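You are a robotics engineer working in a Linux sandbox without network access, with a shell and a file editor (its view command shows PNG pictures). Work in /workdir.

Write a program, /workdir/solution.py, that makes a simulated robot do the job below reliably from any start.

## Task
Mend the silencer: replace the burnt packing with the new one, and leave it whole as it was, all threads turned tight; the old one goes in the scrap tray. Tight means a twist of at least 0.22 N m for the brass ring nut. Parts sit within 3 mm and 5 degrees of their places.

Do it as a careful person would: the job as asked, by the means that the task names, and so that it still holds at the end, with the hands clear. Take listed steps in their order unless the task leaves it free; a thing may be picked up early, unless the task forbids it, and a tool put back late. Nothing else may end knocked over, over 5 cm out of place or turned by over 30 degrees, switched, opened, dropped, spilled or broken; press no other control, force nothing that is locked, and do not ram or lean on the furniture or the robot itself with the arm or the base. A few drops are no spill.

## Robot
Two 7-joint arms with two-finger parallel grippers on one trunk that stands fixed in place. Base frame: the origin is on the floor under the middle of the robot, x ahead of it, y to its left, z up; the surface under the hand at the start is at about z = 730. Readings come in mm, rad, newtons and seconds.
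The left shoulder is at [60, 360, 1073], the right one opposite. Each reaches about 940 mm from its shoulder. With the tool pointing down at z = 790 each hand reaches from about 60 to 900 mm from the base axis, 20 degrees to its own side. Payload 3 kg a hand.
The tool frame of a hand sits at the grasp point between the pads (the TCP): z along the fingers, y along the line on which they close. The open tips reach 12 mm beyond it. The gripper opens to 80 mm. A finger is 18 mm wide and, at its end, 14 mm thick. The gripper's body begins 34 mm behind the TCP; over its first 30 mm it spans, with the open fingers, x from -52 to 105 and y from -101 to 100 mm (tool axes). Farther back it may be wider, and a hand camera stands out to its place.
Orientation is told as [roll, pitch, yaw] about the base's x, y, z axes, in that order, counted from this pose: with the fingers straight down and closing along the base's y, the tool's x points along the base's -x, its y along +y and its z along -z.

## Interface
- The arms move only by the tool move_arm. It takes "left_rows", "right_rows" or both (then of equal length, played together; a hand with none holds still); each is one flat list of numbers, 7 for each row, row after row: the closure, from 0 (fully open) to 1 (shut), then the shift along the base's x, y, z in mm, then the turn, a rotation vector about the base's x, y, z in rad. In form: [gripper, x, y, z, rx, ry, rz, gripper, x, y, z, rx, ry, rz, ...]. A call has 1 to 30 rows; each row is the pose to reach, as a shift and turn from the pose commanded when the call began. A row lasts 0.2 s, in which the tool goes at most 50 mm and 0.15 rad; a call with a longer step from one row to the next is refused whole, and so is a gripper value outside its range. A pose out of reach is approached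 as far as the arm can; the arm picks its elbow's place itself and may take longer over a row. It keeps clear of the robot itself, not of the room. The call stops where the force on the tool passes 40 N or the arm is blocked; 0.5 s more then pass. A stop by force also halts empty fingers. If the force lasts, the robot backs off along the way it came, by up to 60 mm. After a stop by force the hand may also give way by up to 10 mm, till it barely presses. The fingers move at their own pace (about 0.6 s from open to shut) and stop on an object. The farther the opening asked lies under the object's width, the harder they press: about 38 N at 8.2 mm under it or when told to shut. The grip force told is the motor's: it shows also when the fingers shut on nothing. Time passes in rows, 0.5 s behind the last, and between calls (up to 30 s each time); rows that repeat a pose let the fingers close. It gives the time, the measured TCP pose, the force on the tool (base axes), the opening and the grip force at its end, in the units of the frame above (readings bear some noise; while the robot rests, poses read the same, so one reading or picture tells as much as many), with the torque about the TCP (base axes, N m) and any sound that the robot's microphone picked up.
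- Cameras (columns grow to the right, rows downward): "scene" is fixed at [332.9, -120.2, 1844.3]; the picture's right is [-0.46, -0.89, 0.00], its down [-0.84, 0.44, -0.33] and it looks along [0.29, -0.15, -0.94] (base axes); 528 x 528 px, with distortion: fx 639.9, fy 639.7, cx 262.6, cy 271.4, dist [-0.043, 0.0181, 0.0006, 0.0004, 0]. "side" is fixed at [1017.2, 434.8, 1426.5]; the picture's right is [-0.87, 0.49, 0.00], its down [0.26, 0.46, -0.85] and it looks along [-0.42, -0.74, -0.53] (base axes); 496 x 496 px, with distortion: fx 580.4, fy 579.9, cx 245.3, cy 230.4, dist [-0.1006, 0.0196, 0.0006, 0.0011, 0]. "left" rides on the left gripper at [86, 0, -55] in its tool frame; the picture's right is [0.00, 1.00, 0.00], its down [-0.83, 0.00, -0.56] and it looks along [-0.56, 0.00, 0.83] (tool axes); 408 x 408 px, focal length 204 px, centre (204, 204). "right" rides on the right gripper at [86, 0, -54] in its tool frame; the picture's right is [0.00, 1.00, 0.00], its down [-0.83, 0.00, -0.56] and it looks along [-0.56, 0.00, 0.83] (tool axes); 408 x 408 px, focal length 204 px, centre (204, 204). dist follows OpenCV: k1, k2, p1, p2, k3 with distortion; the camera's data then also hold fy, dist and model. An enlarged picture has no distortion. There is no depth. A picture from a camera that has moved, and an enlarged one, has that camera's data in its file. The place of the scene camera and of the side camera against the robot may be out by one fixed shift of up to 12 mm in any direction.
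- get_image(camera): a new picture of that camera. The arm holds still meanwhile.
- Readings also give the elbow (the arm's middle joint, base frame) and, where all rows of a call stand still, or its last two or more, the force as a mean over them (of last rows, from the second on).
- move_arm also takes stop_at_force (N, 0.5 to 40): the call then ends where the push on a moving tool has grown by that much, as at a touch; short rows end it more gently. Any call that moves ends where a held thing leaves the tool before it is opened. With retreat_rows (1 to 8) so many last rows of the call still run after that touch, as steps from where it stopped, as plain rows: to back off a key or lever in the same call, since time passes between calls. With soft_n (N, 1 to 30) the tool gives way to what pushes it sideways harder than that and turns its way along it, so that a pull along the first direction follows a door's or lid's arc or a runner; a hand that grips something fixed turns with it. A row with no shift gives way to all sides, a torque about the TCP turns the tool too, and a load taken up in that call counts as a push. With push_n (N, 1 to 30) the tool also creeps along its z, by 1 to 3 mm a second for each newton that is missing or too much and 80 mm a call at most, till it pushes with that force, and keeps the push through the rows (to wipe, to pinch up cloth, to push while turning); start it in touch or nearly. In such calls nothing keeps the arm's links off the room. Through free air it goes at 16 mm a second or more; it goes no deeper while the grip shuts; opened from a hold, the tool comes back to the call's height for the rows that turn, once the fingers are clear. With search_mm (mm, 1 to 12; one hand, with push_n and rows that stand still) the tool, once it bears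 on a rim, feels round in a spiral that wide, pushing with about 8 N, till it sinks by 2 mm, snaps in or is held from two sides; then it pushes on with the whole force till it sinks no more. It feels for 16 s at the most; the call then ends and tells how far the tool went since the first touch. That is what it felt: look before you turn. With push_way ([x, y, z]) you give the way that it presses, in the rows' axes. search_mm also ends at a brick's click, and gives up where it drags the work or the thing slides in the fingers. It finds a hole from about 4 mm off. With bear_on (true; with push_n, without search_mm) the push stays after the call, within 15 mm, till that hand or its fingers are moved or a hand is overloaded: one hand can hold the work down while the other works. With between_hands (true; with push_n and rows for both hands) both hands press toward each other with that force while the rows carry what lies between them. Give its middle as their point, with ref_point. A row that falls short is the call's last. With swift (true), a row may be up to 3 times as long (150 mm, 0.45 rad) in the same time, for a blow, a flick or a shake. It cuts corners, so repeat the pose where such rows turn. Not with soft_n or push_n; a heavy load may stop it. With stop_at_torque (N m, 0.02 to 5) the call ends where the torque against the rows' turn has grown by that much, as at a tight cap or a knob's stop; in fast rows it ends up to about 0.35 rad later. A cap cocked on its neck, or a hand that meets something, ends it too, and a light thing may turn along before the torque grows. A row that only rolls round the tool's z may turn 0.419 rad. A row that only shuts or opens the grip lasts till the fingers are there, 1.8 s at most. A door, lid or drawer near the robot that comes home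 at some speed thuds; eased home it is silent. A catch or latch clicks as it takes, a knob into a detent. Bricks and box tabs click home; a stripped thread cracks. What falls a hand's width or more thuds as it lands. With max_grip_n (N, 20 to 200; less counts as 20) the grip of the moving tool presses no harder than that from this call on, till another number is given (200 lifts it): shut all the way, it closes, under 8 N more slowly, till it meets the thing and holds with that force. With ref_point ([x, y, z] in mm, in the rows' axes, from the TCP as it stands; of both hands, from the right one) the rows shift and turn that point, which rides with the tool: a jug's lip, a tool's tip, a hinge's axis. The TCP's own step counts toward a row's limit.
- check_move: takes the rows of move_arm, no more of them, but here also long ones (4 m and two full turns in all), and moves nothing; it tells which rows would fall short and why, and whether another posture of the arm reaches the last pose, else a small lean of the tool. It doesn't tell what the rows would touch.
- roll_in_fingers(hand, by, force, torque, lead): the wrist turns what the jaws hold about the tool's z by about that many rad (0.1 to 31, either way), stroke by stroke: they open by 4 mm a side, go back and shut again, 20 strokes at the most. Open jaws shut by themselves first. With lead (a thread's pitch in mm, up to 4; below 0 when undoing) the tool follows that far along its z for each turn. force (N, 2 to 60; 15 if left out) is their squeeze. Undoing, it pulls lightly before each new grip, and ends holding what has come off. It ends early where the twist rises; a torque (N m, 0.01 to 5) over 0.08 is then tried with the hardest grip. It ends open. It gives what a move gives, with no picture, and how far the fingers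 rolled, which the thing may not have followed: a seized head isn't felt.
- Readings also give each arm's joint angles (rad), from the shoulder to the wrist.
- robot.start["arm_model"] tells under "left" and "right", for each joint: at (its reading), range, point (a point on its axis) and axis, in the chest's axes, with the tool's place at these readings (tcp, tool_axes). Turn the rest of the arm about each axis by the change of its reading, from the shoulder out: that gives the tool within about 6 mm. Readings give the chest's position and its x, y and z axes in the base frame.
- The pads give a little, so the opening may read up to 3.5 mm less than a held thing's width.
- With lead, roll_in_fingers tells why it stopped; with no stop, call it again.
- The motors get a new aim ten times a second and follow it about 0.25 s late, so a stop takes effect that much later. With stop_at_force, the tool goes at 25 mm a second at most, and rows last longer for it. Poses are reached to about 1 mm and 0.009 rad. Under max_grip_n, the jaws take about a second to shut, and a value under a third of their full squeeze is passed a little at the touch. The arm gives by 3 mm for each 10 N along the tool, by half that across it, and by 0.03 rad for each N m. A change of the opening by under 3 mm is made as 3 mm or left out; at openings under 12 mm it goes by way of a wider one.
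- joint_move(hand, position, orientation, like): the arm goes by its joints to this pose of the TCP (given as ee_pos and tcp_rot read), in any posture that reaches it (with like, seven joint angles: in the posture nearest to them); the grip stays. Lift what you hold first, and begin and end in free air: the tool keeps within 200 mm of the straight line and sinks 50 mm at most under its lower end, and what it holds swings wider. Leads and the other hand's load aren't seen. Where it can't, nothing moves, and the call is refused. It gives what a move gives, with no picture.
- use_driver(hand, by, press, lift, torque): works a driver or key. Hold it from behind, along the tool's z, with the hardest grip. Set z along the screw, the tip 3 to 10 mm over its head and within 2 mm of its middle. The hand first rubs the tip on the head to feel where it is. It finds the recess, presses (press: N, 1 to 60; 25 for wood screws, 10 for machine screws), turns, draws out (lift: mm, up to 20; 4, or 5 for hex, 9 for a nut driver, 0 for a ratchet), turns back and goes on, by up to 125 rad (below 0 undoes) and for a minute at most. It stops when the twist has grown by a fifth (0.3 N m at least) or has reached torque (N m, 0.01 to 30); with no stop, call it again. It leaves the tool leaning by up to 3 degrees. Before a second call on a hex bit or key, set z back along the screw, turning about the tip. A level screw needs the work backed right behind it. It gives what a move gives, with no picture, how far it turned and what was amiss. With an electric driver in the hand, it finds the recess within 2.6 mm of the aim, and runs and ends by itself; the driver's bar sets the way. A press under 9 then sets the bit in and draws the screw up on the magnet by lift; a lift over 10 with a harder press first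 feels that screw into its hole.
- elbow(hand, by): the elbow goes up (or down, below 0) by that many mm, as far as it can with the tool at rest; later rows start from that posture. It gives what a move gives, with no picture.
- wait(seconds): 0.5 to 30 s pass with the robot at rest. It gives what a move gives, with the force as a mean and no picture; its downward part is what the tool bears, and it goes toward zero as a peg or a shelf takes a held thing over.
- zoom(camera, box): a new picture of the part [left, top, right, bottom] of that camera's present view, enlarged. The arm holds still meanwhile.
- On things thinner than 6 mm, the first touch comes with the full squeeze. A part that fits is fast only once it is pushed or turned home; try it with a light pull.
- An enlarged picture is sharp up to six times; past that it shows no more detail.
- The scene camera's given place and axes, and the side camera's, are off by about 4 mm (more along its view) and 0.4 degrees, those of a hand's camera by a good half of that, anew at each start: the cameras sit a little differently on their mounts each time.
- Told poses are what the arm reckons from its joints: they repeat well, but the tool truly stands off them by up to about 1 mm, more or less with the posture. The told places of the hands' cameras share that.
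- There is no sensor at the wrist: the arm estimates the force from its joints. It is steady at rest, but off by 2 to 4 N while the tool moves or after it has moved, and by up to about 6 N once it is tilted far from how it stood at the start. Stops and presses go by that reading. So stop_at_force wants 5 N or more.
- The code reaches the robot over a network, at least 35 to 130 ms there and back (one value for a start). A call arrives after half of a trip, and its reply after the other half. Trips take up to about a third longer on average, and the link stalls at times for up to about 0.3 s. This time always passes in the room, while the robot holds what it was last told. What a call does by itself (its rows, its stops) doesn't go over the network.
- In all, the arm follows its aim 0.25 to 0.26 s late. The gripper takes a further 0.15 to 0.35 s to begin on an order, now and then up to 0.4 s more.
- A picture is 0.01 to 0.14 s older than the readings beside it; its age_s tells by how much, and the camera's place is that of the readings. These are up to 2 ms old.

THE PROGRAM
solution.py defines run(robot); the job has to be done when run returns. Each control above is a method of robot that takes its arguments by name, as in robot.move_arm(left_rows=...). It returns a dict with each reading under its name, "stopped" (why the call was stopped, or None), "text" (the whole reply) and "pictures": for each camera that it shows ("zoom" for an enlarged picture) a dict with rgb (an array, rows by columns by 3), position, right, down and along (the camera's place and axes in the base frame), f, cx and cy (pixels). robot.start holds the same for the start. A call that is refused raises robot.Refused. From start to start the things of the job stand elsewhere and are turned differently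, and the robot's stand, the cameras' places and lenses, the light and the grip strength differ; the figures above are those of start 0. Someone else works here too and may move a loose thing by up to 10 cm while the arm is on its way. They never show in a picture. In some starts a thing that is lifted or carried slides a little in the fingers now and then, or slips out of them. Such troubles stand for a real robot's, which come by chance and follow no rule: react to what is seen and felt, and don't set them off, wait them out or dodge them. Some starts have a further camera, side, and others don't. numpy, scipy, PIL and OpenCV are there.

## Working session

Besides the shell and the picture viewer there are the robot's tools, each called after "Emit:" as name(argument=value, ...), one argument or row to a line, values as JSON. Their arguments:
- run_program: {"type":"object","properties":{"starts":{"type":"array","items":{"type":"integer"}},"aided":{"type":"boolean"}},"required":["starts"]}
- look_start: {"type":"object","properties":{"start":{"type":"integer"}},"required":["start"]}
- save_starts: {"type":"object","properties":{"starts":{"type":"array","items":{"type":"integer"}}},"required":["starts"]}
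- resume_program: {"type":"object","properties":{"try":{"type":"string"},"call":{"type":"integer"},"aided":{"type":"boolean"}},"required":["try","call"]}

Start 0 reads:
t: 0.0
left_ee_pos: [625.8, 110.9, 1134.2]
left_tcp_rot: [0.0, 0.0, 0.0]
left_wrist_force: [0.0, 0.0, 0.0]
left_wrist_torque: [0.0, 0.0, 0.0]
left_width: 80.0
left_finger_force: 0.0
left_joint angles: [0.339, 0.183, 0.084, 1.669, -0.016, 1.29, 0.426]
left_elbow: [188.0, 308.1, 1368.9]
right_ee_pos: [542.2, -375.0, 1106.5]
right_tcp_rot: [-0.002, 0.0, 0.0]
right_wrist_force: [0.0, 0.0, 0.0]
right_wrist_torque: [0.0, 0.0, 0.0]
right_width: 80.0
right_finger_force: 0.1
right_joint angles: [-0.023, -0.222, -0.009, 2.225, -0.003, 1.138, -0.03]
right_elbow: [71.0, -361.1, 1399.2]
chest position: [-0.1, -0.3, 1073.0]
chest axes: [[1.0, 0.0, 0.0], [0.0, 1.0, 0.0], [0.0, 0.0, 1.0]]
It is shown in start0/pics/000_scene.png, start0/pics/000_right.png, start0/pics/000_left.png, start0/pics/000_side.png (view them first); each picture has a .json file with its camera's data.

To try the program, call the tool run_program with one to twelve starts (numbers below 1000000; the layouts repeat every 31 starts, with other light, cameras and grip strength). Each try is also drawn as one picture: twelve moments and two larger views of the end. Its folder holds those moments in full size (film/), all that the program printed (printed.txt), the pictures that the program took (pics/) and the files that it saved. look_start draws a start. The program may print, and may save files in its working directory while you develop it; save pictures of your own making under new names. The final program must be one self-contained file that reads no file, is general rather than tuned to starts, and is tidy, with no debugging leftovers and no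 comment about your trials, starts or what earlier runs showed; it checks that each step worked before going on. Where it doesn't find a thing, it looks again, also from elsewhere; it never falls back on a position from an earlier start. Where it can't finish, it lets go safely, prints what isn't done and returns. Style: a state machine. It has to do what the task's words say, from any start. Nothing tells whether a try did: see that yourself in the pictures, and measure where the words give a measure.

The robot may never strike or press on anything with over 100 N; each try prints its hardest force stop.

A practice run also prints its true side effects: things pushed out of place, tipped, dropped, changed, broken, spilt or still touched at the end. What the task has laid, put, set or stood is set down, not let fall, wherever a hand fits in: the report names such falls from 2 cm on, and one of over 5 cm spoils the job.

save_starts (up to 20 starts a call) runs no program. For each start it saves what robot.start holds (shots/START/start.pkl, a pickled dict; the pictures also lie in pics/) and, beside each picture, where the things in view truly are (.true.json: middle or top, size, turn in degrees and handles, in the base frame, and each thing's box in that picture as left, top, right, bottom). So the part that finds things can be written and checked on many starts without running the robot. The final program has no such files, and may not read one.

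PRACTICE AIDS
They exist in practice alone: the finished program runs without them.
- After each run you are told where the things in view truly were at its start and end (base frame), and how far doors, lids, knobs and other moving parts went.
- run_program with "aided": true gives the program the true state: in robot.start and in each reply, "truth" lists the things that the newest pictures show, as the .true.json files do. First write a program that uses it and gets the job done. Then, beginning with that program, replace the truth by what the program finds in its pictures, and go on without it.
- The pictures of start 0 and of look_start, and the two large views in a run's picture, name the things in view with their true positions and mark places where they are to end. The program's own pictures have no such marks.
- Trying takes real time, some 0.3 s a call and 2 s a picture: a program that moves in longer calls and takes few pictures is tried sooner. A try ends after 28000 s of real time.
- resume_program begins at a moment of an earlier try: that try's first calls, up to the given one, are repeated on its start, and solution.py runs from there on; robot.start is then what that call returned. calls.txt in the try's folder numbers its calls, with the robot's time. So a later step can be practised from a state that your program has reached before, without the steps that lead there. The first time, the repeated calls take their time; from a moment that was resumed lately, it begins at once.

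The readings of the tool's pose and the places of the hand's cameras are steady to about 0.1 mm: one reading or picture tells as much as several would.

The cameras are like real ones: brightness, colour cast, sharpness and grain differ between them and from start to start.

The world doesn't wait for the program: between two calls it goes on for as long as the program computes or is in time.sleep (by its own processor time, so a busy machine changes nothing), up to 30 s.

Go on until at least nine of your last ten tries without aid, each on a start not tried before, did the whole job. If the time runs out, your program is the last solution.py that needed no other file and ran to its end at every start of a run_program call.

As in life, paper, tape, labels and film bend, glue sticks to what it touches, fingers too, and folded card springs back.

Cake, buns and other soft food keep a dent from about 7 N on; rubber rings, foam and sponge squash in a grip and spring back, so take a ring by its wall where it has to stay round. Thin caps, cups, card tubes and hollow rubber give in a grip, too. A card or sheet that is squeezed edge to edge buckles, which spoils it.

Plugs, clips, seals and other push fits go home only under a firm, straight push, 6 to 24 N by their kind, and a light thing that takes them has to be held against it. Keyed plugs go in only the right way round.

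```bash
cd /workdir; ls -laR . | head -60; for f in start0/pics/*.json; do echo $f; cat $f; echo; done; python3 -c "import cv2, scipy, numpy, sys; print(cv2.__version__, scipy.__version__, numpy.__version__, sys.version)"; nproc; free -g
```

```text
.:
total 16
drwxr-xr-x  4 agent agent 4096 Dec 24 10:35 .
drwxr-xr-x 22 root  root  4096 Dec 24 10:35 ..
drwxr-xr-x  2 agent agent 4096 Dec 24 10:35 pics
drwxr-xr-x  3 agent agent 4096 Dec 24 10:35 start0

./pics:
total 8
drwxr-xr-x 2 agent agent 4096 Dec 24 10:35 .
drwxr-xr-x 4 agent agent 4096 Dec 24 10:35 ..

./start0:
total 12
drwxr-xr-x 3 agent agent 4096 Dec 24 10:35 .
drwxr-xr-x 4 agent agent 4096 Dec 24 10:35 ..
drwxr-xr-x 2 agent agent 4096 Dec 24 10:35 pics

./start0/pics:
total 1328
drwxr-xr-x 2 agent agent   4096 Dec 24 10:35 .
drwxr-xr-x 3 agent agent   4096 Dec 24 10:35 ..
-rw-r--r-- 1 agent agent    194 Jan  1  1970 000_left.json
-rw-r--r-- 1 agent agent 257630 Jan  1  1970 000_left.png
-rw-r--r-- 1 agent agent    196 Jan  1  1970 000_right.json
-rw-r--r-- 1 agent agent 266588 Jan  1  1970 000_right.png
-rw-r--r-- 1 agent agent    274 Jan  1  1970 000_scene.json
-rw-r--r-- 1 agent agent 456542 Jan  1  1970 000_scene.png
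-rw-r--r-- 1 agent agent    274 Jan  1  1970 000_side.json
-rw-r--r-- 1 agent agent 347189 Jan  1  1970 000_side.png
start0/pics/000_left.json
{"position": [540.1, 110.7, 1189.3], "right": [-0.0009, 1.0, -0.0001], "down": [0.8276, 0.0007, 0.5613], "along": [0.5613, 0.0004, -0.8276], "f": 204.1, "cx": 204.0, "cy": 204.0, "age_s": 0.033}
start0/pics/000_right.json
{"position": [456.7, -375.6, 1160.7], "right": [-0.0004, 1.0, -0.0015], "down": [0.8274, 0.0012, 0.5616], "along": [0.5616, -0.0009, -0.8274], "f": 204.1, "cx": 204.0, "cy": 204.0, "age_s": 0.022}
start0/pics/000_scene.json
{"position": [332.9, -120.2, 1844.3], "right": [-0.4617, -0.887, 0.0], "down": [-0.8366, 0.4354, -0.3325], "along": [0.2949, -0.1535, -0.9431], "f": 639.9, "cx": 262.6, "cy": 271.4, "fy": 639.7, "dist": [-0.043, 0.0181, 0.0006, 0.0004, 0], "model": "radial", "age_s": 0.027}
start0/pics/000_side.json
{"position": [1017.2, 434.8, 1426.5], "right": [-0.871, 0.4912, 0.0], "down": [0.2589, 0.4591, -0.8498], "along": [-0.4174, -0.7402, -0.5271], "f": 580.4, "cx": 245.3, "cy": 230.4, "fy": 579.9, "dist": [-0.1006, 0.0196, 0.0006, 0.0011, 0], "model": "radial", "age_s": 0.029}
4.12.0 1.16.1 2.3.5 3.13.15 (main, Aug  5 2026, 12:25:43) [GCC 15.3.0]
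2
               total        used        free      shared  buff/cache   available
Mem:               3           0           3           0           0           3
Swap:              0           0           0
```

View /workdir/start0/pics/000_scene.png

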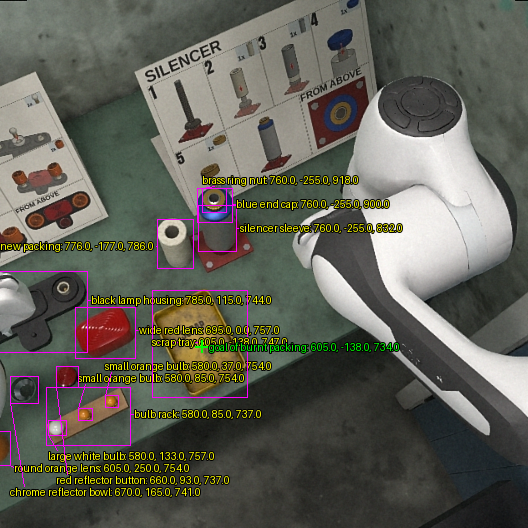

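View /workdir/start0/pics/000_right.png

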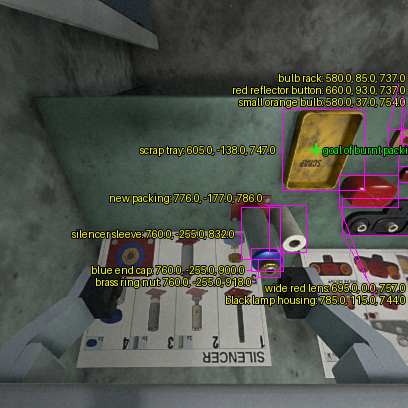

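View /workdir/start0/pics/000_left.png

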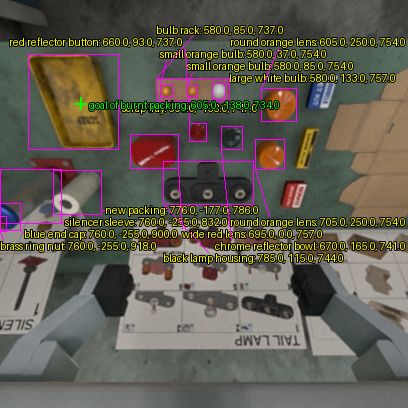

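View /workdir/start0/pics/000_side.png

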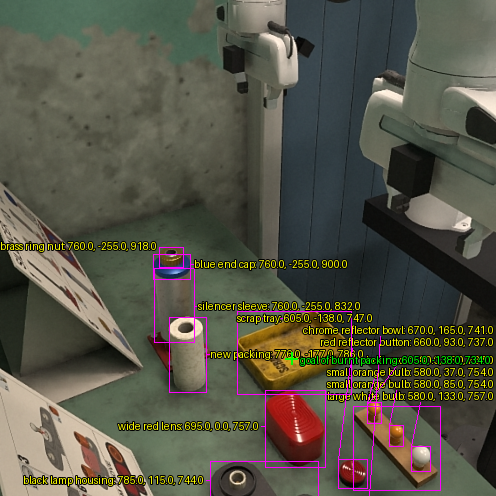

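Emit:
save_starts(
  starts=[0,1,2,3,4,5,6,7,8,9,10,11,12,13,14,15,16,17,18,19],
)

```text
shots/0: start.pkl, pics/000_scene.true.json, pics/000_right.true.json, pics/000_left.true.json, pics/000_side.true.json
shots/1: start.pkl, pics/000_scene.true.json, pics/000_right.true.json, pics/000_left.true.json, pics/000_side.true.json
shots/2: start.pkl, pics/000_scene.true.json, pics/000_right.true.json, pics/000_left.true.json, pics/000_side.true.json
shots/3: start.pkl, pics/000_scene.true.json, pics/000_right.true.json, pics/000_left.true.json, pics/000_side.true.json
shots/4: start.pkl, pics/000_scene.true.json, pics/000_right.true.json, pics/000_left.true.json, pics/000_side.true.json
shots/5: start.pkl, pics/000_scene.true.json, pics/000_right.true.json, pics/000_left.true.json, pics/000_side.true.json
shots/6: start.pkl, pics/000_scene.true.json, pics/000_right.true.json, pics/000_left.true.json, pics/000_side.true.json
shots/7: start.pkl, pics/000_scene.true.json, pics/000_right.true.json, pics/000_left.true.json, pics/000_side.true.json
shots/8: start.pkl, pics/000_scene.true.json, pics/000_right.true.json, pics/000_left.true.json, pics/000_side.true.json
shots/9: start.pkl, pics/000_scene.true.json, pics/000_right.true.json, pics/000_left.true.json, pics/000_side.true.json
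shots/10: start.pkl, pics/000_scene.true.json, pics/000_right.true.json, pics/000_left.true.json, pics/000_side.true.json
shots/11: start.pkl, pics/000_scene.true.json, pics/000_right.true.json, pics/000_left.true.json, pics/000_side.true.json
shots/12: start.pkl, pics/000_scene.true.json, pics/000_right.true.json, pics/000_left.true.json, pics/000_side.true.json
shots/13: start.pkl, pics/000_scene.true.json, pics/000_right.true.json, pics/000_left.true.json, pics/000_side.true.json
shots/14: start.pkl, pics/000_scene.true.json, pics/000_right.true.json, pics/000_left.true.json, pics/000_side.true.json
shots/15: start.pkl, pics/000_scene.true.json, pics/000_right.true.json, pics/000_left.true.json, pics/000_side.true.json
shots/16: start.pkl, pics/000_scene.true.json, pics/000_right.true.json, pics/000_left.true.json, pics/000_side.true.json
shots/17: start.pkl, pics/000_scene.true.json, pics/000_right.true.json, pics/000_left.true.json, pics/000_side.true.json
shots/18: start.pkl, pics/000_scene.true.json, pics/000_right.true.json, pics/000_left.true.json, pics/000_side.true.json
shots/19: start.pkl, pics/000_scene.true.json, pics/000_right.true.json, pics/000_left.true.json, pics/000_side.true.json
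```

Emit:
save_starts(
  starts=[20,21,22,23,24,25,26,27,28,29,30,31,32,33,34,35,36,37,38,39],
)

```text
shots/20: start.pkl, pics/000_scene.true.json, pics/000_right.true.json, pics/000_left.true.json, pics/000_side.true.json
shots/21: start.pkl, pics/000_scene.true.json, pics/000_right.true.json, pics/000_left.true.json, pics/000_side.true.json
shots/22: start.pkl, pics/000_scene.true.json, pics/000_right.true.json, pics/000_left.true.json, pics/000_side.true.json
shots/23: start.pkl, pics/000_scene.true.json, pics/000_right.true.json, pics/000_left.true.json, pics/000_side.true.json
shots/24: start.pkl, pics/000_scene.true.json, pics/000_right.true.json, pics/000_left.true.json, pics/000_side.true.json
shots/25: start.pkl, pics/000_scene.true.json, pics/000_right.true.json, pics/000_left.true.json, pics/000_side.true.json
shots/26: start.pkl, pics/000_scene.true.json, pics/000_right.true.json, pics/000_left.true.json, pics/000_side.true.json
shots/27: start.pkl, pics/000_scene.true.json, pics/000_right.true.json, pics/000_left.true.json, pics/000_side.true.json
shots/28: start.pkl, pics/000_scene.true.json, pics/000_right.true.json, pics/000_left.true.json, pics/000_side.true.json
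shots/29: start.pkl, pics/000_scene.true.json, pics/000_right.true.json, pics/000_left.true.json, pics/000_side.true.json
shots/30: start.pkl, pics/000_scene.true.json, pics/000_right.true.json, pics/000_left.true.json, pics/000_side.true.json
shots/31: start.pkl, pics/000_scene.true.json, pics/000_right.true.json, pics/000_left.true.json, pics/000_side.true.json
shots/32: start.pkl, pics/000_scene.true.json, pics/000_right.true.json, pics/000_left.true.json, pics/000_side.true.json
shots/33: start.pkl, pics/000_scene.true.json, pics/000_right.true.json, pics/000_left.true.json, pics/000_side.true.json
shots/34: start.pkl, pics/000_scene.true.json, pics/000_right.true.json, pics/000_left.true.json, pics/000_side.true.json
shots/35: start.pkl, pics/000_scene.true.json, pics/000_right.true.json, pics/000_left.true.json, pics/000_side.true.json
shots/36: start.pkl, pics/000_scene.true.json, pics/000_right.true.json, pics/000_left.true.json, pics/000_side.true.json
shots/37: start.pkl, pics/000_scene.true.json, pics/000_right.true.json, pics/000_left.true.json, pics/000_side.true.json
shots/38: start.pkl, pics/000_scene.true.json, pics/000_right.true.json, pics/000_left.true.json, pics/000_side.true.json
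shots/39: start.pkl, pics/000_scene.true.json, pics/000_right.true.json, pics/000_left.true.json, pics/000_side.true.json
```

```bash
cd /workdir; ls shots/0 shots/0/pics; cat shots/0/pics/000_scene.true.json; echo; python3 -c "
import pickle
s=pickle.load(open('shots/0/start.pkl','rb'))
for k,v in s.items():
    if k=='pictures':
        for c,p in v.items(): print(c,{a:(b if a!='rgb' else b.shape) for a,b in p.items()})
    else: print(k,repr(v))
"
```

```text
shots/0:
pics
start.pkl

shots/0/pics:
000_left.json
000_left.png
000_left.true.json
000_right.json
000_right.png
000_right.true.json
000_scene.json
000_scene.png
000_scene.true.json
000_side.json
000_side.png
000_side.true.json
{"time_s": 0.0, "things": [{"name": "new packing", "centre": [776.0, -177.0, 786.0], "size": [50.0, 50.0, 112.0], "yaw": -21.0, "tilt": 0, "foot_top_z": [730.0, 842.0], "box": [157, 219, 193, 268]}, {"name": "silencer sleeve", "centre": [760.0, -255.0, 832.0], "size": [57.0, 57.0, 130.0], "yaw": -90.0, "tilt": 0, "foot_top_z": [767.0, 897.0], "box": [198, 205, 236, 251]}, {"name": "blue end cap", "centre": [760.0, -255.0, 900.0], "size": [57.0, 57.0, 22.0], "yaw": -90.0, "tilt": 0, "foot_top_z": [889.0, 911.0], "box": [197, 188, 232, 222]}, {"name": "brass ring nut", "centre": [760.0, -255.0, 918.0], "size": [36.0, 36.0, 14.0], "yaw": -90.0, "tilt": 0, "foot_top_z": [911.0, 925.0], "box": [202, 188, 226, 212]}, {"name": "scrap tray", "top": [605.0, -138.0, 734.0], "size": [100.0, 150.0], "yaw": -90.0}, {"name": "large white bulb", "centre": [580.0, 133.0, 757.0], "size": [25.0, 25.0, 46.0], "yaw": -90.0, "tilt": 0, "foot_top_z": [734.0, 780.0], "box": [48, 420, 66, 435]}, {"name": "small orange bulb", "centre": [580.0, 85.0, 754.0], "size": [19.0, 19.0, 40.0], "yaw": -90.0, "tilt": 0, "foot_top_z":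 [734.0, 774.0], "box": [78, 408, 92, 420]}, {"name": "small orange bulb", "centre": [580.0, 37.0, 754.0], "size": [19.0, 19.0, 40.0], "yaw": -90.0, "tilt": 0, "foot_top_z": [734.0, 774.0], "box": [105, 395, 118, 407]}, {"name": "wide red lens", "centre": [695.0, 0.0, 757.0], "size": [92.0, 58.0, 54.0], "yaw": -90.0, "tilt": 0, "foot_top_z": [730.0, 783.0], "box": [75, 307, 135, 358]}, {"name": "round orange lens", "centre": [605.0, 250.0, 754.0], "size": [54.0, 54.0, 48.0], "yaw": -90.0, "tilt": 0, "foot_top_z": [730.0, 777.0], "box": [-10, 431, 10, 465]}, {"name": "red reflector button", "centre": [660.0, 93.0, 737.0], "size": [36.0, 36.0, 13.0], "yaw": -90.0, "tilt": 0, "foot_top_z": [730.0, 743.0], "box": [56, 366, 78, 387]}, {"name": "bulb rack", "centre": [580.0, 85.0, 737.0], "size": [136.0, 36.0, 14.0], "yaw": -90.0, "tilt": 0, "foot_top_z": [730.0, 744.0], "box": [46, 387, 130, 445]}, {"name": "chrome reflector bowl", "centre": [670.0, 165.0, 741.0], "size": [45.0, 45.0, 22.0], "yaw": -90.0, "tilt": 0, "foot_top_z": [730.0, 752.0], "box": [10, 376, 38, 403]}, {"name": "round orange lens", "centre": [705.0, 250.0, 754.0], "size": [54.0, 54.0, 48.0], "yaw": -90.0, "tilt": 0, "foot_top_z": [730.0, 777.0]}, {"name": "black lamp housing", "centre": [785.0, 115.0, 744.0], "size": [226.0, 111.0, 29.0], "yaw": -90.0, "tilt": 0, "foot_top_z": [730.0, 759.0], "box": [-10, 271, 87, 352]}, {"name": "scrap tray", "centre": [605.0, -138.0, 747.0], "size": [110.0, 160.0, 35.0], "yaw": -90.0, "tilt": 0, "foot_top_z": [730.0, 765.0], "box": [152, 290, 247, 397]}]}
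stopped None
text 't: 0.0\nleft_ee_pos: [625.8, 110.9, 1134.2]\nleft_tcp_rot: [0.0, 0.0, 0.0]\nleft_wrist_force: [0.0, 0.0, 0.0]\nleft_wrist_torque: [0.0, 0.0, 0.0]\nleft_width: 80.0\nleft_finger_force: 0.0\nleft_joint angles: [0.339, 0.183, 0.084, 1.669, -0.016, 1.29, 0.426]\nleft_elbow: [188.0, 308.1, 1368.9]\nright_ee_pos: [542.2, -375.0, 1106.5]\nright_tcp_rot: [-0.002, 0.0, 0.0]\nright_wrist_force: [0.0, 0.0, 0.0]\nright_wrist_torque: [0.0, 0.0, 0.0]\nright_width: 80.0\nright_finger_force: 0.1\nright_joint angles: [-0.023, -0.222, -0.009, 2.225, -0.003, 1.138, -0.03]\nright_elbow: [71.0, -361.1, 1399.2]\nchest position: [-0.1, -0.3, 1073.0]\nchest axes: [[1.0, 0.0, 0.0], [0.0, 1.0, 0.0], [0.0, 0.0, 1.0]]'
t 0.0
left_ee_pos [625.8, 110.9, 1134.2]
left_tcp_rot [0.0, 0.0, 0.0]
left_wrist_force [0.0, 0.0, 0.0]
left_wrist_torque [0.0, 0.0, 0.0]
left_width 80.0
left_finger_force 0.0
left_joint angles [0.339, 0.183, 0.084, 1.669, -0.016, 1.29, 0.426]
left_elbow [188.0, 308.1, 1368.9]
right_ee_pos [542.2, -375.0, 1106.5]
right_tcp_rot [-0.002, 0.0, 0.0]
right_wrist_force [0.0, 0.0, 0.0]
right_wrist_torque [0.0, 0.0, 0.0]
right_width 80.0
right_finger_force 0.1
right_joint angles [-0.023, -0.222, -0.009, 2.225, -0.003, 1.138, -0.03]
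right_elbow [71.0, -361.1, 1399.2]
chest position [-0.1, -0.3, 1073.0]
chest axes [[1.0, 0.0, 0.0], [0.0, 1.0, 0.0], [0.0, 0.0, 1.0]]
scene {'position': array([ 332.9, -120.2, 1844.3]), 'right': array([-0.4617, -0.887 ,  0.    ]), 'down': array([-0.8366,  0.4354, -0.3325]), 'along': array([ 0.2949, -0.1535, -0.9431]), 'f': 639.9, 'cx': 262.6, 'cy': 271.4, 'fy': 639.7, 'dist': array([-0.043 ,  0.0181,  0.0006,  0.0004,  0.    ]), 'model': 'radial', 'age_s': 0.027, 'rgb': (528, 528, 3)}
right {'position': array([ 456.7, -375.6, 1160.7]), 'right': array([-4.0e-04,  1.0e+00, -1.5e-03]), 'down': array([0.8274, 0.0012, 0.5616]), 'along': array([ 0.5616, -0.0009, -0.8274]), 'f': 204.1, 'cx': 204.0, 'cy': 204.0, 'age_s': 0.022, 'rgb': (408, 408, 3)}
left {'position': array([ 540.1,  110.7, 1189.3]), 'right': array([-9.e-04,  1.e+00, -1.e-04]), 'down': array([8.276e-01, 7.000e-04, 5.613e-01]), 'along': array([ 5.613e-01,  4.000e-04, -8.276e-01]), 'f': 204.1, 'cx': 204.0, 'cy': 204.0, 'age_s': 0.033, 'rgb': (408, 408, 3)}
side {'position': array([1017.2,  434.8, 1426.5]), 'right': array([-0.871 ,  0.4912,  0.    ]), 'down': array([ 0.2589,  0.4591, -0.8498]), 'along': array([-0.4174, -0.7402, -0.5271]), 'f': 580.4, 'cx': 245.3, 'cy': 230.4, 'fy': 579.9, 'dist': array([-0.1006,  0.0196,  0.0006,  0.0011,  0.    ]), 'model': 'radial', 'age_s': 0.029, 'rgb': (496, 496, 3)}
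arm_model {'left': {'at': [0.3379, 0.18361, 0.0843, 1.66941, -0.01588, 1.28962, 0.42569], 'range': [[-2.86234, 2.86234], [-1.72788, 1.72788], [-2.86234, 2.86234], [0.10472, 3.03687], [-2.86234, 2.86234], [-0.57596, 3.12414], [-3.64774, 2.07694]], 'point': [[60.0, 360.0, 0.0], [60.0, 360.0, 0.0], [114.4, 340.9, 310.7], [188.4, 307.5, 295.7], [545.8, 147.1, 268.2], [545.8, 147.1, 268.2], [625.9, 110.8, 161.2]], 'axis': [[0.0, 0.0, -1.0], [0.3316, 0.9434, 0.0], [-0.1723, 0.0605, -0.9832], [0.4085, 0.9126, -0.0154], [-0.875, 0.3964, 0.2778], [0.4126, 0.9109, 0.0], [0.0003, -0.0001, 1.0]], 'slides': [False, False, False, False, False, False, False], 'tcp': [625.9, 110.8, 61.2], 'tool_axes': [[-1.0, -0.0004, 0.0003], [-0.0004, 1.0, 0.0001], [-0.0003, 0.0001, -1.0]]}, 'right': {'at': [-0.02217, -0.22113, -0.00785, 2.2246, -0.00314, 1.13795, -0.02897], 'range': [[-2.86234, 2.86234], [-1.72788, 1.72788], [-2.86234, 2.86234], [0.10472, 3.03687], [-2.86234, 2.86234], [-0.57596, 3.12414], [-3.64774, 2.07694]], 'point': [[60.0, -360.0, 0.0], [60.0, -360.0, 0.0], [-9.3, -358.5, 308.3], [71.2, -360.9, 326.4], [454.2, -372.2, 240.3], [454.2, -372.2, 240.3], [542.2, -374.8, 133.3]], 'axis': [[0.0, 0.0, 1.0], [0.0222, 0.9998, 0.0], [-0.2192, 0.0049, 0.9757], [0.0299, 0.9996, 0.0017], [0.9074, -0.0264, -0.4193], [0.0285, 0.9996, -0.0011], [0.0, -0.0012, -1.0]], 'slides': [False, False, False, False, False, False, False], 'tcp': [542.2, -374.9, 33.3], 'tool_axes': [[-1.0, -0.0004, 0.0], [-0.0004, 1.0, -0.0012], [0.0, -0.0012, -1.0]]}}
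```

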